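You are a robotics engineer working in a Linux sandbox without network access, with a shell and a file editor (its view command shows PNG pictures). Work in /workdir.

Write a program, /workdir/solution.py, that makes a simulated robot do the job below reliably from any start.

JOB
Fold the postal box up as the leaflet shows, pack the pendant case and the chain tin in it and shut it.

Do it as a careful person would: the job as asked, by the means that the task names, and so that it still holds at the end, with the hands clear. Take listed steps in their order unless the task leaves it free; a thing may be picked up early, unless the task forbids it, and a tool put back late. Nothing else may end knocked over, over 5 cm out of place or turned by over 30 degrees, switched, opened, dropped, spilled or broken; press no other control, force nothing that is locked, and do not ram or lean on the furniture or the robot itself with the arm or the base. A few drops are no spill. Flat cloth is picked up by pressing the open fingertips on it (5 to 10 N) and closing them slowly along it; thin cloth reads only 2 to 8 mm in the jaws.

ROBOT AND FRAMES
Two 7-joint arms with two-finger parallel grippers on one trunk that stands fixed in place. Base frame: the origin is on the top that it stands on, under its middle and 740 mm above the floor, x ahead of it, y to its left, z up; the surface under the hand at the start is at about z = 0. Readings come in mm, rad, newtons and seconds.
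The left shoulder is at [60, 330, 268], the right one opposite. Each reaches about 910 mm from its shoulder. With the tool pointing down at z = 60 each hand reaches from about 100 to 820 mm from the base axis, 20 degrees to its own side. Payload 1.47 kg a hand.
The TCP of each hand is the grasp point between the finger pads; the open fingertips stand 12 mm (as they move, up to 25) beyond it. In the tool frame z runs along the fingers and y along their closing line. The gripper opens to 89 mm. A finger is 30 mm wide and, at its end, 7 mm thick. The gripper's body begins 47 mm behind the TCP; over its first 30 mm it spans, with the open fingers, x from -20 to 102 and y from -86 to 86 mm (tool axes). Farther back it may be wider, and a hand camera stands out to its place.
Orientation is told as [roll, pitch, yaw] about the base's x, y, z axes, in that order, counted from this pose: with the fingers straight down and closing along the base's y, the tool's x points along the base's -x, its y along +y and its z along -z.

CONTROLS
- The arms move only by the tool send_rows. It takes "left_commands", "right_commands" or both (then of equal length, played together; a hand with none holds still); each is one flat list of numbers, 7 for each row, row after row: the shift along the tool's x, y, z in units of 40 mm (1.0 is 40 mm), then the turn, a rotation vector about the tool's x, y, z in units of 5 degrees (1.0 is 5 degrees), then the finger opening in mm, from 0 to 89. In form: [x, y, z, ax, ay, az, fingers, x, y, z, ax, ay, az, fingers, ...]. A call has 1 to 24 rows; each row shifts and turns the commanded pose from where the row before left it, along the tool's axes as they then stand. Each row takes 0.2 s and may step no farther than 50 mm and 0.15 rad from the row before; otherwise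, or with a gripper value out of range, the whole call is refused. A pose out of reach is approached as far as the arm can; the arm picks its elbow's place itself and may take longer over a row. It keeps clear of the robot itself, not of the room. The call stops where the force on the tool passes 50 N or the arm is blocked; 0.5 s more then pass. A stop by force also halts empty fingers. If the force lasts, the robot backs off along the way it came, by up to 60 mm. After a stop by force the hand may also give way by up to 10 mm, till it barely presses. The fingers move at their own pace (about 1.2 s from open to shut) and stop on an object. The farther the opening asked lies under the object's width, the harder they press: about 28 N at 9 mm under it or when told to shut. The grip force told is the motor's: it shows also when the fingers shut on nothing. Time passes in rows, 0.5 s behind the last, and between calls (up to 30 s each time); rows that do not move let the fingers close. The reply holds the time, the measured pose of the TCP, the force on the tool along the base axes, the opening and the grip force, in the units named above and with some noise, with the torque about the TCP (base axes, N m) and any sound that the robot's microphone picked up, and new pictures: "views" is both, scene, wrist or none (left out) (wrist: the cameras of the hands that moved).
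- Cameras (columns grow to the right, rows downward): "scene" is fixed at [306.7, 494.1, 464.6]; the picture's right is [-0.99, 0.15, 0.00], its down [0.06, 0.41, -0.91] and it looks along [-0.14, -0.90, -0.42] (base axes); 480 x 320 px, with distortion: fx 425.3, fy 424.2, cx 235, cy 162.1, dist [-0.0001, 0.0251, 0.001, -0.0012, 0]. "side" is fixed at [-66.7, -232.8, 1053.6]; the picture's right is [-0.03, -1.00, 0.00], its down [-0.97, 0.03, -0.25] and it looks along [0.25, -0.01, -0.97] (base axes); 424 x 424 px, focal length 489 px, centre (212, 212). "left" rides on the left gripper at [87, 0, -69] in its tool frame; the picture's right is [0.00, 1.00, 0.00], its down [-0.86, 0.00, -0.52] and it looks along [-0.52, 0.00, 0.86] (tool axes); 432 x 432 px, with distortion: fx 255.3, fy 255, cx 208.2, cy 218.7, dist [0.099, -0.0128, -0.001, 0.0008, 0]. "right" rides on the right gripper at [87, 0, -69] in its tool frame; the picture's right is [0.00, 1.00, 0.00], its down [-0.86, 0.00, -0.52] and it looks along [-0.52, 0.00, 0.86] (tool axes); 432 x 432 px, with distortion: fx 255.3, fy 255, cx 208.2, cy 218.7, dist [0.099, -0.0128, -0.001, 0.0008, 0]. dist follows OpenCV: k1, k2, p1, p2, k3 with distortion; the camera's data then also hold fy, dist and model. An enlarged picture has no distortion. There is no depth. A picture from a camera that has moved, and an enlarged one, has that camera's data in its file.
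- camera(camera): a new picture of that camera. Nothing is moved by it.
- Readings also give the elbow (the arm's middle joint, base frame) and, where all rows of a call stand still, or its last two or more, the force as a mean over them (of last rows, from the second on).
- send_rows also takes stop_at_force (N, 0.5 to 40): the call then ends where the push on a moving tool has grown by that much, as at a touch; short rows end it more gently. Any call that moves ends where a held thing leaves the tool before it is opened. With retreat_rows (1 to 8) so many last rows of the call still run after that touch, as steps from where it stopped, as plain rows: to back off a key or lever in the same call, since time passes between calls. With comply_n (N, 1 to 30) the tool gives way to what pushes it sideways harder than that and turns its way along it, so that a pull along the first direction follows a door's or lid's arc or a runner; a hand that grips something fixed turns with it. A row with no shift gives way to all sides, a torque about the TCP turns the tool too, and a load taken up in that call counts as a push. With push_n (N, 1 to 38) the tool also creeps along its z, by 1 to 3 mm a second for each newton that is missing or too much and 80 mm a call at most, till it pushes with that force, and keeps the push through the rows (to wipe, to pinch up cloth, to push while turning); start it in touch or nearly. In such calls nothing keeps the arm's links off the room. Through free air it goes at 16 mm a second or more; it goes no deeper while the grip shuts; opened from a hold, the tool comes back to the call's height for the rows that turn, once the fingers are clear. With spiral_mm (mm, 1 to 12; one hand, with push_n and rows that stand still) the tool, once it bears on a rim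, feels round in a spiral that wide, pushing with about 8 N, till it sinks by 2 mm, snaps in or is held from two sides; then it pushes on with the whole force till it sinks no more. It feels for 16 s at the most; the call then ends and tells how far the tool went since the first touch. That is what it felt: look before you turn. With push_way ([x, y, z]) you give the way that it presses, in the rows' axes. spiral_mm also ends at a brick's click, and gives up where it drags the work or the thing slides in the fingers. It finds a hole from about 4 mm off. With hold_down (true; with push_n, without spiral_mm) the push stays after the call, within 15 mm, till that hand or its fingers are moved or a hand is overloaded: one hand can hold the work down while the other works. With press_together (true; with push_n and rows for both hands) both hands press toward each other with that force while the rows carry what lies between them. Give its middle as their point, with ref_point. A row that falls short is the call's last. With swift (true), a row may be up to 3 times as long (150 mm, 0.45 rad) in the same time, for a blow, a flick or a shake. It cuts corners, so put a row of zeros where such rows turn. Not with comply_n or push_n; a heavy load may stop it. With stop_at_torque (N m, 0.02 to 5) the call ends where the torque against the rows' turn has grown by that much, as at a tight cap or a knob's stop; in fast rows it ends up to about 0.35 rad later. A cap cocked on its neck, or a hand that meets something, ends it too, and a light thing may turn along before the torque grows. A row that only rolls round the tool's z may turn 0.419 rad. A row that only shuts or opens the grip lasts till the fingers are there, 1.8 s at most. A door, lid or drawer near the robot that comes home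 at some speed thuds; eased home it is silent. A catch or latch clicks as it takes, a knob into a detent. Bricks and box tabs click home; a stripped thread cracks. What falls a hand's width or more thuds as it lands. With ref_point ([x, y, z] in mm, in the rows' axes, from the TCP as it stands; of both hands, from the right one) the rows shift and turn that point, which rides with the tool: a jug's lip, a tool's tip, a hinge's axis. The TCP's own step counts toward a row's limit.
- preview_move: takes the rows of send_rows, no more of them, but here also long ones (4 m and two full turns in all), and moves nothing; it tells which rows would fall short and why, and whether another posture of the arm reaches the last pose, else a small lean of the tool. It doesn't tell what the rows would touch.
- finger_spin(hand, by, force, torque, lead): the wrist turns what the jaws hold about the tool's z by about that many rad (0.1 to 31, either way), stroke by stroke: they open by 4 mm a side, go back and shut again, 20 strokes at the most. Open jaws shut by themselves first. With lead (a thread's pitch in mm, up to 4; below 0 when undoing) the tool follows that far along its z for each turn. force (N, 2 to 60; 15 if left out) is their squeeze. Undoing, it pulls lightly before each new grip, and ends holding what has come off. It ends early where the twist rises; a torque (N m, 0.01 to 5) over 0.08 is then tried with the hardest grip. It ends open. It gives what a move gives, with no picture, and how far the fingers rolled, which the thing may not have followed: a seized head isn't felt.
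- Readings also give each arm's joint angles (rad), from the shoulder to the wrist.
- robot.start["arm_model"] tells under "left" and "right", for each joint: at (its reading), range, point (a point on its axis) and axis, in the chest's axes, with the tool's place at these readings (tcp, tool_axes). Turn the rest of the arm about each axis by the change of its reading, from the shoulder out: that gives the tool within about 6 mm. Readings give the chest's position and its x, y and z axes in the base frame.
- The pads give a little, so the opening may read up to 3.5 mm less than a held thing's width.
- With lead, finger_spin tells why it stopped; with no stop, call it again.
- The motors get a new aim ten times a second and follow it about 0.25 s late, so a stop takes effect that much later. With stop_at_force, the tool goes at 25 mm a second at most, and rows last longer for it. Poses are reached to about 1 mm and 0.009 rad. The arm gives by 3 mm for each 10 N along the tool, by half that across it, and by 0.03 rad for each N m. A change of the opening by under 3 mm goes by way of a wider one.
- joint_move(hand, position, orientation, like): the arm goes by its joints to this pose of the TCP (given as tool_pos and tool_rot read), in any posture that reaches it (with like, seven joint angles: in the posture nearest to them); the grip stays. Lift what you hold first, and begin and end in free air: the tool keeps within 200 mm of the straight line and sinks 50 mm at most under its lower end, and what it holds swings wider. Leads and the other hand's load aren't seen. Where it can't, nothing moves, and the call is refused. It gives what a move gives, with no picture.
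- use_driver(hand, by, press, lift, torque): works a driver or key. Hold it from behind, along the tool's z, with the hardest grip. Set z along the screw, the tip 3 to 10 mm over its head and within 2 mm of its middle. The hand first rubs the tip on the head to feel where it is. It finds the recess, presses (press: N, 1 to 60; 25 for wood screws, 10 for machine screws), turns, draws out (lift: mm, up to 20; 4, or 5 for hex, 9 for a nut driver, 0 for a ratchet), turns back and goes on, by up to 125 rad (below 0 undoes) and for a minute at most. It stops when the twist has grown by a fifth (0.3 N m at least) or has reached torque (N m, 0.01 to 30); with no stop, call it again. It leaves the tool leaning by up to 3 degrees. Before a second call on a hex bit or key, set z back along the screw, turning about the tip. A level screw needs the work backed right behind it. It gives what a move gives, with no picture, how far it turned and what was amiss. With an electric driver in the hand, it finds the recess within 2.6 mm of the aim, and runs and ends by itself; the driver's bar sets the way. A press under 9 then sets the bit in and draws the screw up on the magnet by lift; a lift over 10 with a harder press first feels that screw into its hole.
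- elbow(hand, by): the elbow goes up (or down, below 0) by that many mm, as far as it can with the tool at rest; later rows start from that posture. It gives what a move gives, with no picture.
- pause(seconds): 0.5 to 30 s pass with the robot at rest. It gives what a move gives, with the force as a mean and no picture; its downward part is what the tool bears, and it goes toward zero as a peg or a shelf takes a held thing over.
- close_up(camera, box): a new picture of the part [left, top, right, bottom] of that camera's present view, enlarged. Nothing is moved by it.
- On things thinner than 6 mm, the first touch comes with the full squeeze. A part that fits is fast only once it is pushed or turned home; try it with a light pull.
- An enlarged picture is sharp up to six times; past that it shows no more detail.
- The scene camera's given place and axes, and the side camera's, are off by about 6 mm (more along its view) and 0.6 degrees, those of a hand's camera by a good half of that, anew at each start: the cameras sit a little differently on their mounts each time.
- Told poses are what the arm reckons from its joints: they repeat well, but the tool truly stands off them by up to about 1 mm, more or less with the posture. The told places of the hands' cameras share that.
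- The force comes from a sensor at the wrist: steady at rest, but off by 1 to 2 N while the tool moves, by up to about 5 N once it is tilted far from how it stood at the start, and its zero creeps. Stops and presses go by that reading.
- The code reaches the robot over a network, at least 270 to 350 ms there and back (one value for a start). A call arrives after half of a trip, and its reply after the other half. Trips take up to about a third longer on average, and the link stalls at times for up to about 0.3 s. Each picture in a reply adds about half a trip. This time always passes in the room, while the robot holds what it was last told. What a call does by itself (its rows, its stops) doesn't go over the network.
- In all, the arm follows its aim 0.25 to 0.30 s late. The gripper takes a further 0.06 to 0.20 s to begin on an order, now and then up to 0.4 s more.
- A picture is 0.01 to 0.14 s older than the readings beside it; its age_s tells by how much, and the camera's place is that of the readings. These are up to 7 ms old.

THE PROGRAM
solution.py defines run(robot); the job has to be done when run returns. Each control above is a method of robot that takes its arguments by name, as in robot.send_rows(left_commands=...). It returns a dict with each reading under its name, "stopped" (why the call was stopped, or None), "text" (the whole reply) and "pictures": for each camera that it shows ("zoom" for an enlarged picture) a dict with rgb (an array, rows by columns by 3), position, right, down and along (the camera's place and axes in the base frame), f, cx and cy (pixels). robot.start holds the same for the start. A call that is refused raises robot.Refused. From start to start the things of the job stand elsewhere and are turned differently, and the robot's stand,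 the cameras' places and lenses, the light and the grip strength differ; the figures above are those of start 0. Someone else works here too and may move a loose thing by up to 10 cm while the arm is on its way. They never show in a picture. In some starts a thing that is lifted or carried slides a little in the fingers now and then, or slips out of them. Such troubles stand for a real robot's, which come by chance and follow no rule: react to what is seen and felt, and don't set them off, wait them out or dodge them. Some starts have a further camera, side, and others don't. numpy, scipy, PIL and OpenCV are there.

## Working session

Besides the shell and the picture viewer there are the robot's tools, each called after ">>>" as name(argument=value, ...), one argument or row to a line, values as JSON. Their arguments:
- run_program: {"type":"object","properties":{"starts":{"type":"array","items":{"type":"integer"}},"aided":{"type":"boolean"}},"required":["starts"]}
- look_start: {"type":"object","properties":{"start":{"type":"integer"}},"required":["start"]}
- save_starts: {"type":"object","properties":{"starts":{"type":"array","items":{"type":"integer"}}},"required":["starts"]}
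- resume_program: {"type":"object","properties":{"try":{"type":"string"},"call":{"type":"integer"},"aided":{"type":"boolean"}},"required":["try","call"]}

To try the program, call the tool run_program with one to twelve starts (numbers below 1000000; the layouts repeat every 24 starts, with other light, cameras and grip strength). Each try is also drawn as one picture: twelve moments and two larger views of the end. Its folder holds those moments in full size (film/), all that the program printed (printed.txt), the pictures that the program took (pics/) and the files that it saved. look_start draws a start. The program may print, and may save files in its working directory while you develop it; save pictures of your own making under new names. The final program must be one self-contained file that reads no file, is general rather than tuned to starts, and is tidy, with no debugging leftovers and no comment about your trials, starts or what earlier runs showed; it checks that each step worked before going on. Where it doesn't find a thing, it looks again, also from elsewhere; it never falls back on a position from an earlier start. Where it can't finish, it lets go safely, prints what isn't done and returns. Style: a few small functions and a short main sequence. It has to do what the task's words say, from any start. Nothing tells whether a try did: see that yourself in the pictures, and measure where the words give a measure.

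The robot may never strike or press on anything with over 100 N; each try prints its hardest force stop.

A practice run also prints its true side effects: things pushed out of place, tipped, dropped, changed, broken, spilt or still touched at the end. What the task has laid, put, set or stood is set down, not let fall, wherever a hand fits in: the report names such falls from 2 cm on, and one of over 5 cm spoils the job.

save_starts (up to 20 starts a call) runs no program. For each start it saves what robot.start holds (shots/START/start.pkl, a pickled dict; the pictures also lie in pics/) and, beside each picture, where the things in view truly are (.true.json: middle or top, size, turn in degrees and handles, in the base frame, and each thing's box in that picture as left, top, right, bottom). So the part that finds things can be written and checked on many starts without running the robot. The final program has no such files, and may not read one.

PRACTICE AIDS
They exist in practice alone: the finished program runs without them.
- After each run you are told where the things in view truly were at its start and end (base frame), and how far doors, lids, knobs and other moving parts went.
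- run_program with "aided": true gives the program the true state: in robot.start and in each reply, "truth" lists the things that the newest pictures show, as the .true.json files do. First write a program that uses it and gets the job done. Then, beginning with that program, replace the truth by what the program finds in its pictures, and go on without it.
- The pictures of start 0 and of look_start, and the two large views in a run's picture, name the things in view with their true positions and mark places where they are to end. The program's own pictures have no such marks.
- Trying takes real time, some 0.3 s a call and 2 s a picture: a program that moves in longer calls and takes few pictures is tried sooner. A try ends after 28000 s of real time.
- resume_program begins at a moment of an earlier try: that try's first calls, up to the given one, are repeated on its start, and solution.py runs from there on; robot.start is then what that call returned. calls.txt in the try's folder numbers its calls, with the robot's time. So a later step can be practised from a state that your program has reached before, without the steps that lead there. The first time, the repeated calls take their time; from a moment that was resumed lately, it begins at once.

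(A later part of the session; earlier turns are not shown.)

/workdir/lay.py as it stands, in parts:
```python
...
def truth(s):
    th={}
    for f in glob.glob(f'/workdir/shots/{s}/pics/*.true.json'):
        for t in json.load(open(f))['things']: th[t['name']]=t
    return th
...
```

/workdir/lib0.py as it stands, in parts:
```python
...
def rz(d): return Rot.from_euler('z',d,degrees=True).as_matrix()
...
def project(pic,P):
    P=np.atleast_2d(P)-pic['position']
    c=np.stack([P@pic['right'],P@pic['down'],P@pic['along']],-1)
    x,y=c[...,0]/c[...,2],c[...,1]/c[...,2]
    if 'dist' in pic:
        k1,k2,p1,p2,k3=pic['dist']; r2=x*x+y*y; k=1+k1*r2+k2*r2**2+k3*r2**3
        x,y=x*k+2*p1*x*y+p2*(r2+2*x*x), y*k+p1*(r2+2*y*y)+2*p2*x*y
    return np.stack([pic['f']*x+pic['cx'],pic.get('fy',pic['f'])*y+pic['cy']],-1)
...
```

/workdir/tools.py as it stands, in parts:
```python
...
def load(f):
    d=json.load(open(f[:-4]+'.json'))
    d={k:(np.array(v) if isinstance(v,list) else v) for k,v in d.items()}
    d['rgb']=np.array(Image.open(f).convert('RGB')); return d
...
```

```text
truly, at the end (base frame, mm): postal box middle [176.0, 117.0, 2.0], turned -77.0 degrees; pendant case middle [174.0, -179.0, 19.0], turned 121.0 degrees; postal box inside top [178.0, 117.0, 3.0], turned -77.0 degrees; chain tin middle [255.0, -130.0, 18.0], turned 121.0 degrees; postal box left lid wing middle [342.0, 258.0, 2.0], turned to 0.0 degrees (shut 90.0, open 0.0); postal box left back ear middle [246.0, 247.0, 2.0], turned to 0.0 degrees (shut 90.0, open 0.0); postal box lid middle [361.0, 158.0, 2.0], turned to 0.0 degrees (shut 90.0, open 0.0); postal box back wall middle [271.0, 138.0, 2.0], turned to -0.0 degrees (shut 90.0, open 0.0); order board middle [215.0, -154.0, 5.0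], turned 121.0 degrees; postal box lid flap middle [446.0, 178.0, 2.0], turned to 0.0 degrees (shut 90.0, open 0.0); postal box left side middle [151.0, 226.0, 2.0], turned to -0.0 degrees (shut 90.0, open 0.0); postal box right lid wing middle [386.0, 60.0, 2.0], turned to 0.0 degrees (shut 90.0, open 0.0); postal box right back ear middle [295.0, 29.0, 2.0], turned to 0.0 degrees (shut 90.0, open 0.0); postal box leaflet middle [573.0, 54.0, 133.0], turned -94.0 degrees; postal box right side middle [201.0, 8.0, 2.0], turned to -0.0 degrees (shut 90.0, open 0.0); postal box left front ear middle [56.0, 205.0, 2.0], turned to -0.0 degrees (shut 90.0, open 0.0)
truly, parts that move: postal box lid flap turns from 90 (shut) to 0 (open) degrees: 0 at the start, 0 to 0 on the way, 0 at the end; postal box lid turns from 90 (shut) to 0 (open) degrees: 0 at the start, 0 to 0 on the way, 0 at the end; postal box left lid wing turns from 90 (shut) to 0 (open) degrees: 0 at the start, 0 to 0 on the way, 0 at the end; postal box right lid wing turns from 90 (shut) to 0 (open) degrees: 0 at the start, 0 to 0 on the way, 0 at the end; postal box back wall turns from 90 (shut) to 0 (open) degrees: -0 at the start, -0 to -0 on the way, -0 at the end; postal box left back ear turns from 90 (shut) to 0 (open) degrees: 0 at the start, 0 to 0 on the way, 0 at the end; postal box right back ear turns from 90 (shut) to 0 (open) degrees: 0 at the start, 0 to 0 on the way, 0 at the end; postal box right side turns from 90 (shut) to 0 (open) degrees: -0 at the start, -0 to -0 on the way, -0 at the end

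start 4: the program ran to its end; ended at 21 s after 14 calls; force stops 0; side effects: none; picture: runs/033_start4/film.png
truly, at the start (base frame, mm): postal box middle [172.0, 146.0, 2.0], turned -87.0 degrees; pendant case middle [214.0, -80.0, 19.0], turned 68.0 degrees; postal box inside top [174.0, 146.0, 3.0], turned -87.0 degrees; chain tin middle [301.0, -115.0, 18.0], turned 68.0 degrees; postal box leaflet middle [595.0, 167.0, 133.0], turned -90.0 degrees; postal box right lid wing middle [369.0, 55.0, 2.0], turned to 0.0 degrees (shut 90.0, open 0.0); postal box left lid wing middle [359.0, 257.0, 2.0], turned to 0.0 degrees (shut 90.0, open 0.0); postal box lid middle [361.0, 156.0, 2.0], turned to 0.0 degrees (shut 90.0, open 0.0); postal box lid flap middle [448.0, 161.0, 2.0], turned to 0.0 degrees (shut 90.0, open 0.0); postal box left back ear middle [263.0, 263.0, 2.0], turned to 0.0 degrees (shut 90.0, open 0.0); postal box back wall middle [269.0, 151.0, 2.0], turned to -0.0 degrees (shut 90.0, open 0.0); order board middle [258.0, -97.0, 5.0], turned 68.0 degrees; postal box right back ear middle [274.0, 40.0, 2.0], turned to 0.0 degrees (shut 90.0, open 0.0); postal box left side middle [166.0, 258.0, 2.0], turned to -0.0 degrees (shut 90.0, open 0.0); postal box right side middle [178.0, 34.0, 2.0], turned to -0.0 degrees (shut 90.0, open 0.0); postal box left front ear middle [69.0, 253.0, 2.0], turned to -0.0 degrees (shut 90.0, open 0.0)
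truly, at the end (base frame, mm): postal box middle [172.0, 146.0, 2.0], turned -87.0 degrees; pendant case middle [214.0, -80.0, 19.0], turned 68.0 degrees; postal box inside top [174.0, 146.0, 3.0], turned -87.0 degrees; chain tin middle [301.0, -115.0, 18.0], turned 68.0 degrees; postal box left lid wing middle [359.0, 257.0, 2.0], turned to 0.0 degrees (shut 90.0, open 0.0); postal box left back ear middle [263.0, 263.0, 2.0], turned to 0.0 degrees (shut 90.0, open 0.0); postal box back wall middle [269.0, 151.0, 2.0], turned to -0.0 degrees (shut 90.0, open 0.0); postal box lid middle [361.0, 156.0, 2.0], turned to 0.0 degrees (shut 90.0, open 0.0); order board middle [258.0, -97.0, 5.0], turned 68.0 degrees; postal box left side middle [166.0, 258.0, 2.0], turned to -0.0 degrees (shut 90.0, open 0.0); postal box lid flap middle [448.0, 161.0, 2.0], turned to 0.0 degrees (shut 90.0, open 0.0); postal box right lid wing middle [369.0, 55.0, 2.0], turned to 0.0 degrees (shut 90.0, open 0.0); postal box leaflet middle [595.0, 167.0, 133.0], turned -90.0 degrees; postal box right back ear middle [274.0, 40.0, 2.0], turned to 0.0 degrees (shut 90.0, open 0.0); postal box right side middle [178.0, 34.0, 2.0], turned to -0.0 degrees (shut 90.0, open 0.0); postal box left front ear middle [69.0, 253.0, 2.0], turned to -0.0 degrees (shut 90.0, open 0.0)
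truly, parts that move: postal box right lid wing turns from 90 (shut) to 0 (open) degrees: 0 at the start, 0 to 0 on the way, 0 at the end; postal box left lid wing turns from 90 (shut) to 0 (open) degrees: 0 at the start, 0 to 0 on the way, 0 at the end; postal box lid turns from 90 (shut) to 0 (open) degrees: 0 at the start, 0 to 0 on the way, 0 at the end; postal box lid flap turns from 90 (shut) to 0 (open) degrees: 0 at the start, 0 to 0 on the way, 0 at the end; postal box left back ear turns from 90 (shut) to 0 (open) degrees: 0 at the start, 0 to 0 on the way, 0 at the end; postal box back wall turns from 90 (shut) to 0 (open) degrees: -0 at the start, -0 to -0 on the way, -0 at the end; postal box right back ear turns from 90 (shut) to 0 (open) degrees: 0 at the start, 0 to 0 on the way, 0 at the end; postal box left side turns from 90 (shut) to 0 (open) degrees: -0 at the start, -0 to -0 on the way, -0 at the end

start 5: the program ran to its end; ended at 19 s after 14 calls; force stops 0; side effects: none; picture: runs/033_start5/film.png
truly, at the start (base frame, mm): postal box middle [176.0, 151.0, 2.0], turned -62.0 degrees; pendant case middle [227.0, -252.0, 19.0], turned 158.0 degrees; postal box inside top [178.0, 152.0, 3.0], turned -62.0 degrees; chain tin middle [262.0, -164.0, 18.0], turned 158.0 degrees; postal box leaflet middle [570.0, 59.0, 133.0], turned -89.0 degrees; order board middle [245.0, -208.0, 5.0], turned 158.0 degrees; postal box right lid wing middle [394.0, 153.0, 2.0], turned to 0.0 degrees (shut 90.0, open 0.0); postal box right back ear middle [315.0, 98.0, 2.0], turned to 0.0 degrees (shut 90.0, open 0.0); postal box lid middle [343.0, 241.0, 2.0], turned to 0.0 degrees (shut 90.0, open 0.0); postal box back wall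 middle [262.0, 197.0, 2.0], turned to -0.0 degrees (shut 90.0, open 0.0); postal box lid flap middle [420.0, 283.0, 2.0], turned to 0.0 degrees (shut 90.0, open 0.0); postal box right side middle [229.0, 52.0, 2.0], turned to -0.0 degrees (shut 90.0, open 0.0); postal box left lid wing middle [297.0, 332.0, 2.0], turned to 0.0 degrees (shut 90.0, open 0.0); postal box left back ear middle [208.0, 296.0, 2.0], turned to 0.0 degrees (shut 90.0, open 0.0); postal box right front ear middle [144.0, 6.0, 2.0], turned to -0.0 degrees (shut 90.0, open 0.0); postal box left side middle [123.0, 250.0, 2.0], turned to -0.0 degrees (shut 90.0, open 0.0)
truly, at the end (base frame, mm): postal box middle [176.0, 151.0, 2.0], turned -62.0 degrees; pendant case middle [227.0, -252.0, 19.0], turned 158.0 degrees; postal box inside top [178.0, 152.0, 3.0], turned -62.0 degrees; chain tin middle [262.0, -164.0, 18.0], turned 158.0 degrees; postal box lid middle [343.0, 241.0, 2.0], turned to 0.0 degrees (shut 90.0, open 0.0); order board middle [245.0, -208.0, 5.0], turned 158.0 degrees; postal box back wall middle [262.0, 197.0, 2.0], turned to -0.0 degrees (shut 90.0, open 0.0); postal box left lid wing middle [297.0, 332.0, 2.0], turned to 0.0 degrees (shut 90.0, open 0.0); postal box right lid wing middle [394.0, 153.0, 2.0], turned to 0.0 degrees (shut 90.0, open 0.0); postal box left back ear middle [208.0, 296.0, 2.0], turned to 0.0 degrees (shut 90.0, open 0.0); postal box lid flap middle [420.0, 283.0, 2.0], turned to 0.0 degrees (shut 90.0, open 0.0); postal box right back ear middle [315.0, 98.0, 2.0], turned to 0.0 degrees (shut 90.0, open 0.0); postal box left side middle [123.0, 250.0, 2.0], turned to -0.0 degrees (shut 90.0, open 0.0); postal box right side middle [229.0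, 52.0, 2.0], turned to -0.0 degrees (shut 90.0, open 0.0); postal box leaflet middle [570.0, 59.0, 133.0], turned -89.0 degrees; postal box front wall middle [91.0, 105.0, 2.0], turned to -0.0 degrees (shut 90.0, open 0.0)
truly, parts that move: postal box right lid wing turns from 90 (shut) to 0 (open) degrees: 0 at the start, 0 to 0 on the way, 0 at the end; postal box right back ear turns from 90 (shut) to 0 (open) degrees: 0 at the start, 0 to 0 on the way, 0 at the end; postal box lid turns from 90 (shut) to 0 (open) degrees: 0 at the start, 0 to 0 on the way, 0 at the end; postal box back wall turns from 90 (shut) to 0 (open) degrees: -0 at the start, -0 to -0 on the way, -0 at the end; postal box lid flap turns from 90 (shut) to 0 (open) degrees: 0 at the start, 0 to 0 on the way, 0 at the end; postal box right side turns from 90 (shut) to 0 (open) degrees: -0 at the start, -0 to -0 on the way, -0 at the end; postal box left lid wing turns from 90 (shut) to 0 (open) degrees: 0 at the start, 0 to 0 on the way, 0 at the end; postal box left back ear turns from 90 (shut) to 0 (open) degrees: 0 at the start, 0 to 0 on the way, 0 at the end

start 6: the program ran to its end; ended at 22 s after 14 calls; force stops 0; side effects: none; picture: runs/033_start6/film.png
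truly, at the start (base frame, mm): postal box middle [125.0, 140.0, 2.0], turned -89.0 degrees; pendant case middle [218.0, -125.0, 19.0], turned -78.0 degrees; postal box inside top [127.0, 140.0, 3.0], turned -89.0 degrees; chain tin middle [127.0, -145.0, 18.0], turned -78.0 degrees; postal box leaflet middle [550.0, 91.0, 133.0], turned -87.0 degrees; postal box right lid wing middle [319.0, 41.0, 2.0], turned to 0.0 degrees (shut 90.0, open 0.0); postal box left lid wing middle [316.0, 244.0, 2.0], turned to 0.0 degrees (shut 90.0, open 0.0); postal box right back ear middle [224.0, 29.0, 2.0], turned to 0.0 degrees (shut 90.0, open 0.0); order board middle [172.0, -135.0, 5.0], turned -78.0 degrees; postal box left back ear middle [220.0, 253.0, 2.0], turned to 0.0 degrees (shut 90.0, open 0.0); postal box lid flap middle [402.0, 144.0, 2.0], turned to 0.0 degrees (shut 90.0, open 0.0); postal box lid middle [315.0, 143.0, 2.0], turned to 0.0 degrees (shut 90.0, open 0.0); postal box back wall middle [223.0, 141.0, 2.0], turned to -0.0 degrees (shut 90.0, open 0.0); postal box right side middle [127.0, 28.0, 2.0], turned to -0.0 degrees (shut 90.0, open 0.0); postal box left side middle [124.0, 252.0, 2.0], turned to -0.0 degrees (shut 90.0, open 0.0)
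truly, at the end (base frame, mm): postal box middle [125.0, 140.0, 2.0], turned -89.0 degrees; pendant case middle [218.0, -125.0, 19.0], turned -78.0 degrees; postal box inside top [127.0, 140.0, 3.0], turned -89.0 degrees; chain tin middle [127.0, -145.0, 18.0], turned -78.0 degrees; postal box left lid wing middle [316.0, 244.0, 2.0], turned to 0.0 degrees (shut 90.0, open 0.0); postal box lid middle [315.0, 143.0, 2.0], turned to 0.0 degrees (shut 90.0, open 0.0); postal box left back ear middle [220.0, 253.0, 2.0], turned to 0.0 degrees (shut 90.0, open 0.0); postal box back wall middle [223.0, 141.0, 2.0], turned to -0.0 degrees (shut 90.0, open 0.0); postal box lid flap middle [402.0, 144.0, 2.0], turned to 0.0 degrees (shut 90.0, open 0.0); order board middle [172.0, -135.0, 5.0], turned -78.0 degrees; postal box leaflet middle [550.0, 91.0, 133.0], turned -87.0 degrees; postal box left side middle [124.0, 252.0, 2.0], turned to -0.0 degrees (shut 90.0, open 0.0); postal box right lid wing middle [319.0, 41.0, 2.0], turned to 0.0 degrees (shut 90.0, open 0.0); postal box right back ear middle [224.0, 29.0, 2.0], turned to 0.0 degrees (shut 90.0, open 0.0); postal box right side middle [127.0, 28.0, 2.0], turned to -0.0 degrees (shut 90.0, open 0.0); postal box left front ear middle [26.0, 250.0, 2.0], turned to -0.0 degrees (shut 90.0, open 0.0)
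truly, parts that move: postal box right lid wing turns from 90 (shut) to 0 (open) degrees: 0 at the start, 0 to 0 on the way, 0 at the end; postal box left lid wing turns from 90 (shut) to 0 (open) degrees: 0 at the start, 0 to 0 on the way, 0 at the end; postal box right back ear turns from 90 (shut) to 0 (open) degrees: 0 at the start, 0 to 0 on the way, 0 at the end; postal box left back ear turns from 90 (shut) to 0 (open) degrees: 0 at the start, 0 to 0 on the way, 0 at the end; postal box lid flap turns from 90 (shut) to 0 (open) degrees: 0 at the start, 0 to 0 on the way, 0 at the end; postal box lid turns from 90 (shut) to 0 (open) degrees: 0 at the start, 0 to 0 on the way, 0 at the end; postal box back wall turns from 90 (shut) to 0 (open) degrees: -0 at the start, -0 to -0 on the way, -0 at the end; postal box right side turns from 90 (shut) to 0 (open) degrees: -0 at the start, -0 to -0 on the way, -0 at the end

start 7: the program ran to its end; ended at 20 s after 14 calls; force stops 0; side effects: none; picture: runs/033_start7/film.png
truly, at the start (base frame, mm): postal box middle [186.0, 140.0, 2.0], turned -54.0 degrees; pendant case middle [184.0, -195.0, 19.0], turned -168.0 degrees; postal box inside top [188.0, 141.0, 3.0], turned -54.0 degrees; chain tin middle [163.0, -103.0, 18.0], turned -168.0 degrees; postal box leaflet middle [601.0, 235.0, 133.0], turned -94.0 degrees; postal box lid flap middle [409.0, 304.0, 2.0], turned to 0.0 degrees (shut 90.0, open 0.0); postal box right lid wing middle [401.0, 173.0, 2.0], turned to 0.0 degrees (shut 90.0, open 0.0); postal box lid middle [338.0, 252.0, 2.0], turned to 0.0 degrees (shut 90.0, open 0.0); postal box left lid wing middle [281.0, 335.0, 2.0], turned to 0.0 degrees (shut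 90.0, open 0.0); postal box right back ear middle [331.0, 107.0, 2.0], turned to 0.0 degrees (shut 90.0, open 0.0); postal box right side middle [253.0, 49.0, 2.0], turned to -0.0 degrees (shut 90.0, open 0.0); postal box back wall middle [264.0, 197.0, 2.0], turned to -0.0 degrees (shut 90.0, open 0.0); order board middle [173.0, -149.0, 5.0], turned -168.0 degrees; postal box right front ear middle [174.0, -8.0, 2.0], turned to -0.0 degrees (shut 90.0, open 0.0); postal box left back ear middle [197.0, 287.0, 2.0], turned to 0.0 degrees (shut 90.0, open 0.0)
truly, at the end (base frame, mm): postal box middle [186.0, 140.0, 2.0], turned -54.0 degrees; pendant case middle [184.0, -195.0, 19.0], turned -168.0 degrees; postal box inside top [188.0, 141.0, 3.0], turned -54.0 degrees; chain tin middle [163.0, -103.0, 18.0], turned -168.0 degrees; postal box lid middle [338.0, 252.0, 2.0], turned to 0.0 degrees (shut 90.0, open 0.0); postal box back wall middle [264.0, 197.0, 2.0], turned to -0.0 degrees (shut 90.0, open 0.0); postal box right lid wing middle [401.0, 173.0, 2.0], turned to 0.0 degrees (shut 90.0, open 0.0); postal box left lid wing middle [281.0, 335.0, 2.0], turned to 0.0 degrees (shut 90.0, open 0.0); postal box lid flap middle [409.0, 304.0, 2.0], turned to 0.0 degrees (shut 90.0, open 0.0); postal box right back ear middle [331.0, 107.0, 2.0], turned to 0.0 degrees (shut 90.0, open 0.0); postal box left back ear middle [197.0, 287.0, 2.0], turned to 0.0 degrees (shut 90.0, open 0.0); order board middle [173.0, -149.0, 5.0], turned -168.0 degrees; postal box leaflet middle [601.0, 235.0, 133.0], turned -94.0 degrees; postal box right side middle [253.0, 49.0, 2.0], turned to -0.0 degrees (shut 90.0, open 0.0); postal box left side middle [119.0, 230.0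, 2.0], turned to -0.0 degrees (shut 90.0, open 0.0); postal box front wall middle [108.0, 82.0, 2.0], turned to -0.0 degrees (shut 90.0, open 0.0)
truly, parts that move: postal box lid flap turns from 90 (shut) to 0 (open) degrees: 0 at the start, 0 to 0 on the way, 0 at the end; postal box right lid wing turns from 90 (shut) to 0 (open) degrees: 0 at the start, 0 to 0 on the way, 0 at the end; postal box lid turns from 90 (shut) to 0 (open) degrees: 0 at the start, 0 to 0 on the way, 0 at the end; postal box left lid wing turns from 90 (shut) to 0 (open) degrees: 0 at the start, 0 to 0 on the way, 0 at the end; postal box right back ear turns from 90 (shut) to 0 (open) degrees: 0 at the start, 0 to 0 on the way, 0 at the end; postal box right side turns from 90 (shut) to 0 (open) degrees: -0 at the start, -0 to -0 on the way, -0 at the end; postal box back wall turns from 90 (shut) to 0 (open) degrees: -0 at the start, -0 to -0 on the way, -0 at the end; postal box right front ear turns from 90 (shut) to 0 (open) degrees: -0 at the start, -0 to -0 on the way, -0 at the end

start 8: the program ran to its end; ended at 20 s after 14 calls; force stops 0; side effects: none; picture: runs/033_start8/film.png
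truly, at the start (base frame, mm): postal box middle [193.0, 130.0, 2.0], turned -55.0 degrees; pendant case middle [284.0, -104.0, 19.0], turned -64.0 degrees; postal box inside top [194.0, 131.0, 3.0], turned -55.0 degrees; chain tin middle [200.0, -145.0, 18.0], turned -64.0 degrees; postal box leaflet middle [580.0, 154.0, 133.0], turned -85.0 degrees; postal box lid flap middle [420.0, 288.0, 2.0], turned to 0.0 degrees (shut 90.0, open 0.0); postal box right lid wing middle [408.0, 157.0, 2.0], turned to 0.0 degrees (shut 90.0, open 0.0); postal box lid middle [348.0, 238.0, 2.0], turned to 0.0 degrees (shut 90.0, open 0.0); order board middle [242.0, -124.0, 5.0], turned -64.0 degrees; postal box left lid wing middle [293.0, 323.0, 2.0], turned to 0.0 degrees (shut 90.0, open 0.0); postal box back wall middle [273.0, 186.0, 2.0], turned to -0.0 degrees (shut 90.0, open 0.0); postal box right back ear middle [336.0, 94.0, 2.0], turned to 0.0 degrees (shut 90.0, open 0.0); postal box right side middle [256.0, 38.0, 2.0], turned to -0.0 degrees (shut 90.0, open 0.0); postal box right front ear middle [176.0, -17.0, 2.0], turned to -0.0 degrees (shut 90.0, open 0.0); postal box left back ear middle [208.0, 278.0, 2.0], turned to 0.0 degrees (shut 90.0, open 0.0)
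truly, at the end (base frame, mm): postal box middle [193.0, 130.0, 2.0], turned -55.0 degrees; pendant case middle [284.0, -104.0, 19.0], turned -64.0 degrees; postal box inside top [194.0, 131.0, 3.0], turned -55.0 degrees; chain tin middle [200.0, -145.0, 18.0], turned -64.0 degrees; postal box lid middle [348.0, 238.0, 2.0], turned to 0.0 degrees (shut 90.0, open 0.0); postal box back wall middle [273.0, 186.0, 2.0], turned to -0.0 degrees (shut 90.0, open 0.0); postal box left lid wing middle [293.0, 323.0, 2.0], turned to 0.0 degrees (shut 90.0, open 0.0); postal box left back ear middle [208.0, 278.0, 2.0], turned to 0.0 degrees (shut 90.0, open 0.0); order board middle [242.0, -124.0, 5.0], turned -64.0 degrees; postal box right lid wing middle [408.0, 157.0, 2.0], turned to 0.0 degrees (shut 90.0, open 0.0); postal box lid flap middle [420.0, 288.0, 2.0], turned to 0.0 degrees (shut 90.0, open 0.0); postal box right back ear middle [336.0, 94.0, 2.0], turned to 0.0 degrees (shut 90.0, open 0.0); postal box leaflet middle [580.0, 154.0, 133.0], turned -85.0 degrees; postal box left side middle [129.0, 223.0, 2.0], turned to -0.0 degrees (shut 90.0, open 0.0); postal box right side middle [256.0, 38.0, 2.0], turned to -0.0 degrees (shut 90.0, open 0.0); postal box front wall middle [113.0, 75.0, 2.0], turned to -0.0 degrees (shut 90.0, open 0.0)
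truly, parts that move: postal box lid flap turns from 90 (shut) to 0 (open) degrees: 0 at the start, 0 to 0 on the way, 0 at the end; postal box right lid wing turns from 90 (shut) to 0 (open) degrees: 0 at the start, 0 to 0 on the way, 0 at the end; postal box lid turns from 90 (shut) to 0 (open) degrees: 0 at the start, 0 to 0 on the way, 0 at the end; postal box left lid wing turns from 90 (shut) to 0 (open) degrees: 0 at the start, 0 to 0 on the way, 0 at the end; postal box back wall turns from 90 (shut) to 0 (open) degrees: -0 at the start, -0 to -0 on the way, -0 at the end; postal box right back ear turns from 90 (shut) to 0 (open) degrees: 0 at the start, 0 to 0 on the way, 0 at the end; postal box right side turns from 90 (shut) to 0 (open) degrees: -0 at the start, -0 to -0 on the way, -0 at the end; postal box right front ear turns from 90 (shut) to 0 (open) degrees: -0 at the start, -0 to -0 on the way, -0 at the end

start 9: the program ran to its end; ended at 21 s after 14 calls; force stops 0; side effects: none; picture: runs/033_start9/film.png
truly, at the start (base frame, mm): postal box middle [160.0, 141.0, 2.0], turned -114.0 degrees; pendant case middle [259.0, -211.0, 19.0], turned -76.0 degrees; postal box inside top [162.0, 140.0, 3.0], turned -114.0 degrees; chain tin middle [167.0, -233.0, 18.0], turned -76.0 degrees; postal box left lid wing middle [377.0, 157.0, 2.0], turned to 0.0 degrees (shut 90.0, open 0.0); postal box leaflet middle [588.0, -12.0, 133.0], turned -88.0 degrees; postal box lid flap middle [414.0, 30.0, 2.0], turned to 0.0 degrees (shut 90.0, open 0.0); postal box lid middle [334.0, 65.0, 2.0], turned to 0.0 degrees (shut 90.0, open 0.0); postal box left back ear middle [294.0, 205.0, 2.0], turned to 0.0 degrees (shut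 90.0, open 0.0); postal box back wall middle [250.0, 102.0, 2.0], turned to -0.0 degrees (shut 90.0, open 0.0); postal box right lid wing middle [296.0, -29.0, 2.0], turned to 0.0 degrees (shut 90.0, open 0.0); order board middle [213.0, -222.0, 5.0], turned -76.0 degrees; postal box left side middle [205.0, 244.0, 2.0], turned to -0.0 degrees (shut 90.0, open 0.0); postal box right back ear middle [204.0, -1.0, 2.0], turned to 0.0 degrees (shut 90.0, open 0.0); postal box right side middle [116.0, 38.0, 2.0], turned to -0.0 degrees (shut 90.0, open 0.0); postal box left front ear middle [116.0, 282.0, 2.0], turned to -0.0 degrees (shut 90.0, open 0.0)
truly, at the end (base frame, mm): postal box middle [160.0, 141.0, 2.0], turned -114.0 degrees; pendant case middle [259.0, -211.0, 19.0], turned -76.0 degrees; postal box inside top [162.0, 140.0, 3.0], turned -114.0 degrees; chain tin middle [167.0, -233.0, 18.0], turned -76.0 degrees; postal box left back ear middle [294.0, 205.0, 2.0], turned to 0.0 degrees (shut 90.0, open 0.0); order board middle [213.0, -222.0, 5.0], turned -76.0 degrees; postal box left lid wing middle [377.0, 157.0, 2.0], turned to 0.0 degrees (shut 90.0, open 0.0); postal box left side middle [205.0, 244.0, 2.0], turned to -0.0 degrees (shut 90.0, open 0.0); postal box back wall middle [250.0, 102.0, 2.0], turned to -0.0 degrees (shut 90.0, open 0.0); postal box lid middle [334.0, 65.0, 2.0], turned to 0.0 degrees (shut 90.0, open 0.0); postal box right lid wing middle [296.0, -29.0, 2.0], turned to 0.0 degrees (shut 90.0, open 0.0); postal box left front ear middle [116.0, 282.0, 2.0], turned to -0.0 degrees (shut 90.0, open 0.0); postal box lid flap middle [414.0, 30.0, 2.0], turned to 0.0 degrees (shut 90.0, open 0.0); postal box front wall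 middle [71.0, 180.0, 2.0], turned to -0.0 degrees (shut 90.0, open 0.0); postal box right back ear middle [204.0, -1.0, 2.0], turned to 0.0 degrees (shut 90.0, open 0.0); postal box wall top middle [45.0, 191.0, 2.0], turned to -0.0 degrees (shut 90.0, open 0.0)
truly, parts that move: postal box left lid wing turns from 90 (shut) to 0 (open) degrees: 0 at the start, 0 to 0 on the way, 0 at the end; postal box lid flap turns from 90 (shut) to 0 (open) degrees: 0 at the start, 0 to 0 on the way, 0 at the end; postal box lid turns from 90 (shut) to 0 (open) degrees: 0 at the start, 0 to 0 on the way, 0 at the end; postal box left back ear turns from 90 (shut) to 0 (open) degrees: 0 at the start, 0 to 0 on the way, 0 at the end; postal box back wall turns from 90 (shut) to 0 (open) degrees: -0 at the start, -0 to -0 on the way, -0 at the end; postal box right lid wing turns from 90 (shut) to 0 (open) degrees: 0 at the start, 0 to 0 on the way, 0 at the end; postal box left side turns from 90 (shut) to 0 (open) degrees: -0 at the start, -0 to -0 on the way, -0 at the end; postal box right back ear turns from 90 (shut) to 0 (open) degrees: 0 at the start, 0 to 0 on the way, 0 at the end

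start 10: the program ran to its end; ended at 22 s after 14 calls; force stops 0; side effects: none; picture: runs/033_start10/film.png
truly, at the start (base frame, mm): postal box middle [207.0, 289.0, 2.0], turned -1.0 degrees; pendant case middle [227.0, -50.0, 19.0], turned -92.0 degrees; postal box inside top [207.0, 290.0, 3.0], turned -1.0 degrees; chain tin middle [133.0, -48.0, 18.0], turned -92.0 degrees; postal box leaflet middle [573.0, 122.0, 133.0], turned -86.0 degrees; postal box right lid wing middle [312.0, 479.0, 2.0], turned to 0.0 degrees (shut 90.0, open 0.0); postal box right back ear middle [321.0, 383.0, 2.0], turned to 0.0 degrees (shut 90.0, open 0.0); postal box lid middle [211.0, 478.0, 2.0], turned to 0.0 degrees (shut 90.0, open 0.0); postal box right side middle [319.0, 286.0, 2.0], turned to -0.0 degrees (shut 90.0, open 0.0); postal box lid flap middle [213.0, 565.0, 2.0], turned to 0.0 degrees (shut 90.0, open 0.0); postal box back wall middle [209.0, 386.0, 2.0], turned to -0.0 degrees (shut 90.0, open 0.0); postal box right front ear middle [317.0, 189.0, 2.0], turned to -0.0 degrees (shut 90.0, open 0.0); postal box left lid wing middle [110.0, 483.0, 2.0], turned to 0.0 degrees (shut 90.0, open 0.0); postal box inner wall middle [203.0, 134.0, 2.0], turned to -0.0 degrees (shut 90.0, open 0.0); order board middle [180.0, -49.0, 5.0], turned -92.0 degrees; polishing cloth middle [336.0, 796.0, 17.0], its own corners [[271.0, 856.0, 12.0], [248.0, 783.0, 10.0], [398.0, 777.0, 1.0], [387.0, 893.0, 1.0]], 25% lying open
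truly, at the end (base frame, mm): postal box middle [207.0, 289.0, 2.0], turned -1.0 degrees; pendant case middle [227.0, -50.0, 19.0], turned -92.0 degrees; postal box inside top [207.0, 290.0, 3.0], turned -1.0 degrees; chain tin middle [133.0, -48.0, 18.0], turned -92.0 degrees; postal box right front ear middle [317.0, 189.0, 2.0], turned to -0.0 degrees (shut 90.0, open 0.0); postal box right side middle [319.0, 286.0, 2.0], turned to -0.0 degrees (shut 90.0, open 0.0); postal box front wall middle [205.0, 191.0, 2.0], turned to -0.0 degrees (shut 90.0, open 0.0); postal box wall top middle [204.0, 163.0, 2.0], turned to -0.0 degrees (shut 90.0, open 0.0); postal box inner wall middle [203.0, 134.0, 2.0], turned to -0.0 degrees (shut 90.0, open 0.0); postal box right back ear middle [321.0, 383.0, 2.0], turned to 0.0 degrees (shut 90.0, open 0.0); postal box leaflet middle [573.0, 122.0, 133.0], turned -86.0 degrees; postal box back wall middle [209.0, 386.0, 2.0], turned to -0.0 degrees (shut 90.0, open 0.0); order board middle [180.0, -49.0, 5.0], turned -92.0 degrees; postal box left front ear middle [93.0, 194.0, 2.0], turned to -0.0 degrees (shut 90.0, open 0.0); postal box left side middle [95.0, 291.0, 2.0], turned to -0.0 degrees (shut 90.0, open 0.0); postal box right lid wing middle [312.0, 479.0, 2.0], turned to 0.0 degrees (shut 90.0, open 0.0)
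truly, parts that move: postal box right lid wing turns from 90 (shut) to 0 (open) degrees: 0 at the start, 0 to 0 on the way, 0 at the end; postal box right back ear turns from 90 (shut) to 0 (open) degrees: 0 at the start, 0 to 0 on the way, 0 at the end; postal box lid turns from 90 (shut) to 0 (open) degrees: 0 at the start, 0 to 0 on the way, 0 at the end; postal box right side turns from 90 (shut) to 0 (open) degrees: -0 at the start, -0 to -0 on the way, -0 at the end; postal box lid flap turns from 90 (shut) to 0 (open) degrees: 0 at the start, 0 to 0 on the way, 0 at the end; postal box back wall turns from 90 (shut) to 0 (open) degrees: -0 at the start, -0 to -0 on the way, -0 at the end; postal box right front ear turns from 90 (shut) to 0 (open) degrees: -0 at the start, -0 to -0 on the way, -0 at the end; postal box left lid wing turns from 90 (shut) to 0 (open) degrees: 0 at the start, 0 to 0 on the way, 0 at the end

start 11: the program ran to its end; ended at 21 s after 14 calls; force stops 0; side effects: none; picture: runs/033_start11/film.png
truly, at the start (base frame, mm): postal box middle [231.0, 139.0, 2.0], turned -20.0 degrees; pendant case middle [220.0, -180.0, 19.0], turned -89.0 degrees; postal box inside top [232.0, 141.0, 3.0], turned -20.0 degrees; chain tin middle [126.0, -181.0, 18.0], turned -89.0 degrees; postal box right lid wing middle [393.0, 285.0, 2.0], turned to 0.0 degrees (shut 90.0, open 0.0); postal box right back ear middle [370.0, 192.0, 2.0], turned to 0.0 degrees (shut 90.0, open 0.0); postal box leaflet middle [571.0, 47.0, 133.0], turned -95.0 degrees; postal box lid middle [296.0, 317.0, 2.0], turned to 0.0 degrees (shut 90.0, open 0.0); postal box back wall middle [265.0, 231.0, 2.0], turned to -0.0 degrees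 (shut 90.0, open 0.0); postal box right side middle [337.0, 101.0, 2.0], turned to -0.0 degrees (shut 90.0, open 0.0); postal box lid flap middle [326.0, 399.0, 2.0], turned to 0.0 degrees (shut 90.0, open 0.0); postal box right front ear middle [303.0, 9.0, 2.0], turned to -0.0 degrees (shut 90.0, open 0.0); postal box left lid wing middle [202.0, 355.0, 2.0], turned to 0.0 degrees (shut 90.0, open 0.0); postal box left back ear middle [159.0, 269.0, 2.0], turned to 0.0 degrees (shut 90.0, open 0.0); order board middle [173.0, -181.0, 5.0], turned -89.0 degrees; postal box left side middle [126.0, 178.0, 2.0], turned to -0.0 degrees (shut 90.0, open 0.0)
truly, at the end (base frame, mm): postal box middle [231.0, 139.0, 2.0], turned -20.0 degrees; pendant case middle [220.0, -180.0, 19.0], turned -89.0 degrees; postal box inside top [232.0, 141.0, 3.0], turned -20.0 degrees; chain tin middle [126.0, -181.0, 18.0], turned -89.0 degrees; postal box back wall middle [265.0, 231.0, 2.0], turned to -0.0 degrees (shut 90.0, open 0.0); postal box right back ear middle [370.0, 192.0, 2.0], turned to 0.0 degrees (shut 90.0, open 0.0); postal box lid middle [296.0, 317.0, 2.0], turned to 0.0 degrees (shut 90.0, open 0.0); postal box right lid wing middle [393.0, 285.0, 2.0], turned to 0.0 degrees (shut 90.0, open 0.0); postal box right side middle [337.0, 101.0, 2.0], turned to -0.0 degrees (shut 90.0, open 0.0); order board middle [173.0, -181.0, 5.0], turned -89.0 degrees; postal box left back ear middle [159.0, 269.0, 2.0], turned to 0.0 degrees (shut 90.0, open 0.0); postal box left lid wing middle [202.0, 355.0, 2.0], turned to 0.0 degrees (shut 90.0, open 0.0); postal box lid flap middle [326.0, 399.0, 2.0], turned to 0.0 degrees (shut 90.0, open 0.0); postal box left side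 middle [126.0, 178.0, 2.0], turned to -0.0 degrees (shut 90.0, open 0.0); postal box front wall middle [198.0, 48.0, 2.0], turned to -0.0 degrees (shut 90.0, open 0.0); postal box right front ear middle [303.0, 9.0, 2.0], turned to -0.0 degrees (shut 90.0, open 0.0)
truly, parts that move: postal box right lid wing turns from 90 (shut) to 0 (open) degrees: 0 at the start, 0 to 0 on the way, 0 at the end; postal box right back ear turns from 90 (shut) to 0 (open) degrees: 0 at the start, 0 to 0 on the way, 0 at the end; postal box lid turns from 90 (shut) to 0 (open) degrees: 0 at the start, 0 to 0 on the way, 0 at the end; postal box back wall turns from 90 (shut) to 0 (open) degrees: -0 at the start, -0 to -0 on the way, -0 at the end; postal box right side turns from 90 (shut) to 0 (open) degrees: -0 at the start, -0 to -0 on the way, -0 at the end; postal box lid flap turns from 90 (shut) to 0 (open) degrees: 0 at the start, 0 to 0 on the way, 0 at the end; postal box right front ear turns from 90 (shut) to 0 (open) degrees: -0 at the start, -0 to -0 on the way, -0 at the end; postal box left lid wing turns from 90 (shut) to 0 (open) degrees: 0 at the start, 0 to 0 on the way, 0 at the end
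```

```bash
cd /workdir && cat > sv.py <<'EOF'
import pickle,glob,numpy as np,cv2
def survey(s):
    f=sorted(glob.glob(f'/workdir/runs/*_start{s}/survey.pkl'))[-1]
    return pickle.load(open(f,'rb'))
def pics(log): return [(k,p,r) for r in log for k,p in r['pictures'].items()]
def show(ims,cols,w=None,out='v/s.png'):
    if w: ims=[cv2.resize(i,(w,int(i.shape[0]*w/i.shape[1])),interpolation=cv2.INTER_AREA) for i in ims]
    H=max(i.shape[0] for i in ims); W=max(i.shape[1] for i in ims)
    S=np.zeros((H*-(-len(ims)//cols),W*cols,3),np.uint8)
    for k,i in enumerate(ims): S[k//cols*H:k//cols*H+i.shape[0],k%cols*W:k%cols*W+i.shape[1]]=i if i.ndim==3 else i[...,None]
    cv2.imwrite('/workdir/'+out,S[...,::-1])
EOF
python3 - <<'EOF'
from sv import *
ims=[]
for s in (2,7,9):
    ims+=[p['rgb'] for k,p,r in pics(survey(s)[1:7])]
show(ims,6,250)
r=survey(7)[1]; print(r.keys()); print({k:v for k,v in list(r['pictures'].values())[0].items() if k!='rgb'})
EOF
```

```text
dict_keys(['stopped', 'text', 'taken', 'truth', 'pictures'])
{'position': array([ 309.9, -143.3,  398.3]), 'right': array([1.    , 0.0024, 0.0017]), 'down': array([ 0.0013, -0.8547,  0.519 ]), 'along': array([ 0.0027, -0.519 , -0.8547]), 'f': 255.3, 'cx': 208.2, 'cy': 218.7, 'fy': 255.0, 'dist': array([ 0.099 , -0.0128, -0.001 ,  0.0008,  0.    ]), 'model': 'radial', 'age_s': 0.024}
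```

View /workdir/v/s.png

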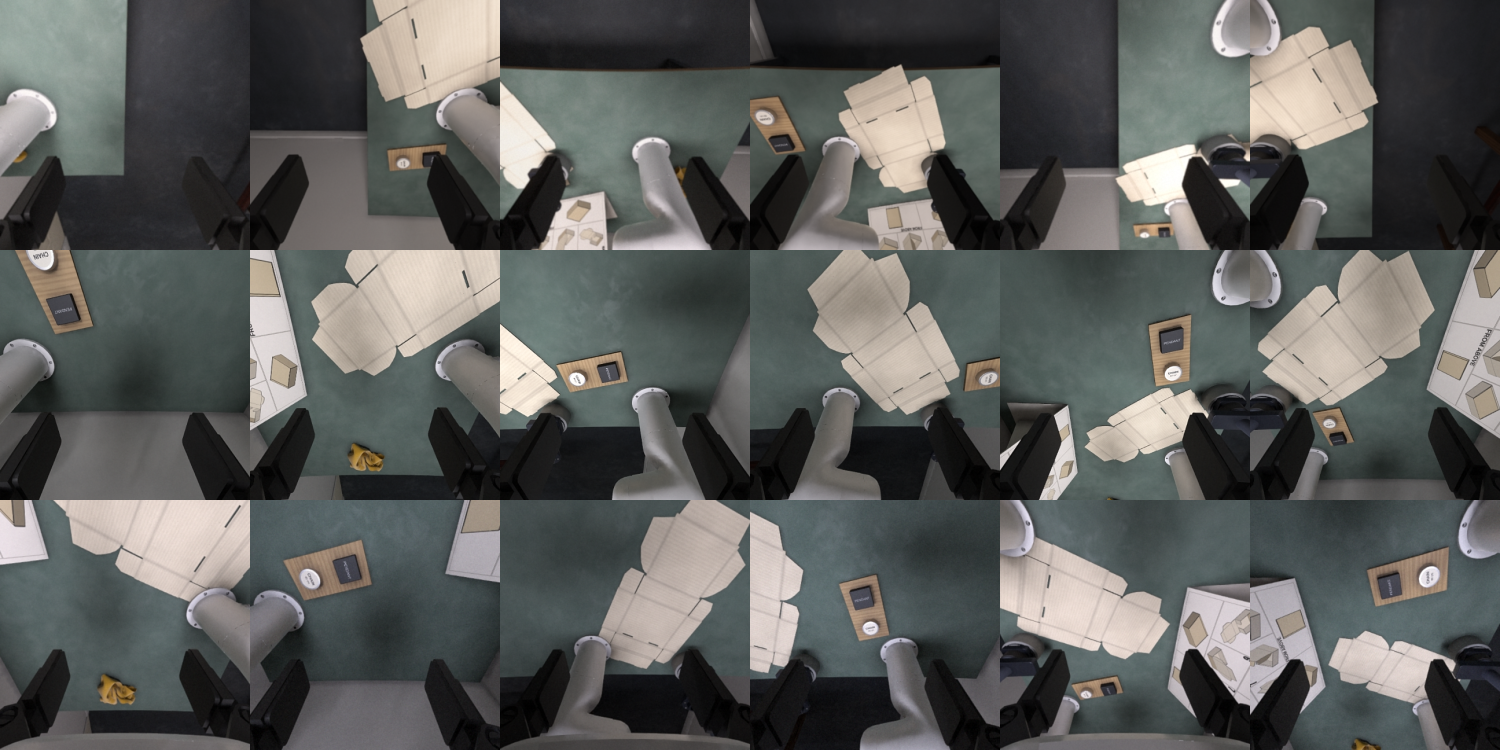

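```bash
cd /workdir && python3 - <<'EOF'
from sv import *
import lib0,lay
np.set_printoptions(precision=2,suppress=True)
def feat(rgb):
    f=cv2.GaussianBlur(rgb.astype(np.float32),(0,0),1.2)+1
    L=np.log(f); return np.stack([L[...,0]-L[...,1],L[...,2]-L[...,1],L[...,1]],-1)
import matplotlib; matplotlib.use('Agg'); import matplotlib.pyplot as plt
EOF
python3 - <<'EOF'
from sv import *
import lib0,lay
np.set_printoptions(precision=2,suppress=True)
def feat(rgb):
    f=cv2.GaussianBlur(rgb.astype(np.float32),(0,0),1.2)+1
    L=np.log(f); return np.stack([L[...,0]-L[...,1],L[...,2]-L[...,1],L[...,1]],-1)
res={}
for s in range(12):
    t=lay.truth(s)
    for k,p,r in pics(survey(s)[1:7]):
        F=feat(p['rgb']); top=F[:260].reshape(-1,3)
        gr=top[(top[:,0]<-.1)&(top[:,2]>3.8)]
        if len(gr)<3000: print('few',s,k,len(gr)); continue
        m=np.median(gr,0); res.setdefault('table abs',[]).append(m)
        for q in (2,98): res.setdefault('table %d'%q,[]).append(np.percentile(gr,q,axis=0)-m)
        def samp(name,c,yaw,pts):
            P=np.array(pts,float)@lib0.rz(yaw).T+[*c[:2],0]; uv=lib0.project(p,P); d=(P-p['position'])@p['along']
            ok=(uv.min(1)>3)&(uv[:,0]<428)&(uv[:,1]<265)&(d>50)
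            if ok.all(): res.setdefault(name,[]).append(np.median(F[uv[:,1].round().astype(int),uv[:,0].round().astype(int)],0)-m)
        b=t['postal box']; samp('card',b['centre'],b['yaw'],[(0,0,3),(20,20,3),(-20,10,3)]); samp('card',b['centre'],b['yaw'],[(0,200,3),(20,220,3),(-20,210,3)])
        b=t['order board']; samp('board',b['centre'],b['yaw'],[(0,0,9),(30,0,9),(-30,0,9),(40,60,9),(-40,-60,9)])
        b=t['pendant case']; samp('case',b['centre'],b['yaw'],[(15,15,28),(-15,15,28),(15,-15,28),(-15,-15,28)])
        b=t['chain tin']; samp('tin',b['centre'],b['yaw'],[(0,15,27),(0,-15,27),(17,0,27),(-17,0,27),(10,13,27)])
        if 'postal box leaflet' in t:
            b=t['postal box leaflet']; samp('leaflet',b['centre'],b['yaw'],[(u,-92,8) for u in (-190,-150,-120)]); samp('leaflet',b['centre'],b['yaw'],[(u,-92,8) for u in (190,150,120)])
        if s==2: samp('floor',(0,0),0,[(400,150,0),(380,200,0)]);samp('floor',(0,0),0,[(400,-150,0),(380,-200,0)])
        else: samp('floor',(0,0),0,[(-200,-150,0)]); samp('floor',(0,0),0,[(-200,150,0)])
for k,v in res.items():
    v=np.array(v); print(f'{k:10s}',len(v),*[np.percentile(v[:,i],[0,10,50,90,100]) for i in range(3)])
EOF
```

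```text
few 8 left 1974
few 8 left 1730
table abs  70 [-0.17 -0.14 -0.12 -0.11 -0.1 ] [-0.13 -0.11 -0.06  0.    0.02] [4.18 4.27 4.45 4.61 4.89]
table 2    70 [-0.03 -0.02 -0.02 -0.01 -0.01] [-0.03 -0.03 -0.02 -0.01 -0.01] [-0.64 -0.51 -0.35 -0.21 -0.16]
table 98   70 [0.   0.01 0.02 0.03 0.04] [0.01 0.01 0.01 0.02 0.02] [0.08 0.11 0.18 0.3  0.38]
floor      27 [-0.01 -0.    0.13  0.2   0.32] [-0.2  -0.04 -0.01  0.12  0.13] [-1.05 -0.7   0.15  0.74  0.81]
card       62 [0.18 0.19 0.2  0.21 0.23] [-0.06 -0.05 -0.04 -0.03 -0.02] [0.44 0.52 0.76 0.84 0.94]
case       31 [0.11 0.13 0.14 0.15 0.17] [0.09 0.11 0.12 0.13 0.14] [-0.75 -0.56 -0.25 -0.09 -0.04]
leaflet    30 [0.13 0.15 0.16 0.17 0.19] [0.02 0.02 0.03 0.04 0.05] [0.37 0.49 0.64 0.73 0.81]
board      29 [0.3  0.3  0.32 0.33 0.34] [-0.22 -0.21 -0.19 -0.18 -0.17] [0.24 0.34 0.48 0.55 0.65]
tin        32 [0.13 0.15 0.16 0.17 0.17] [0.01 0.01 0.02 0.04 0.07] [0.64 0.79 0.97 1.05 1.13]Traceback (most recent call last):
  File "<stdin>", line 7, in <module>
ModuleNotFoundError: No module named 'matplotlib'
```

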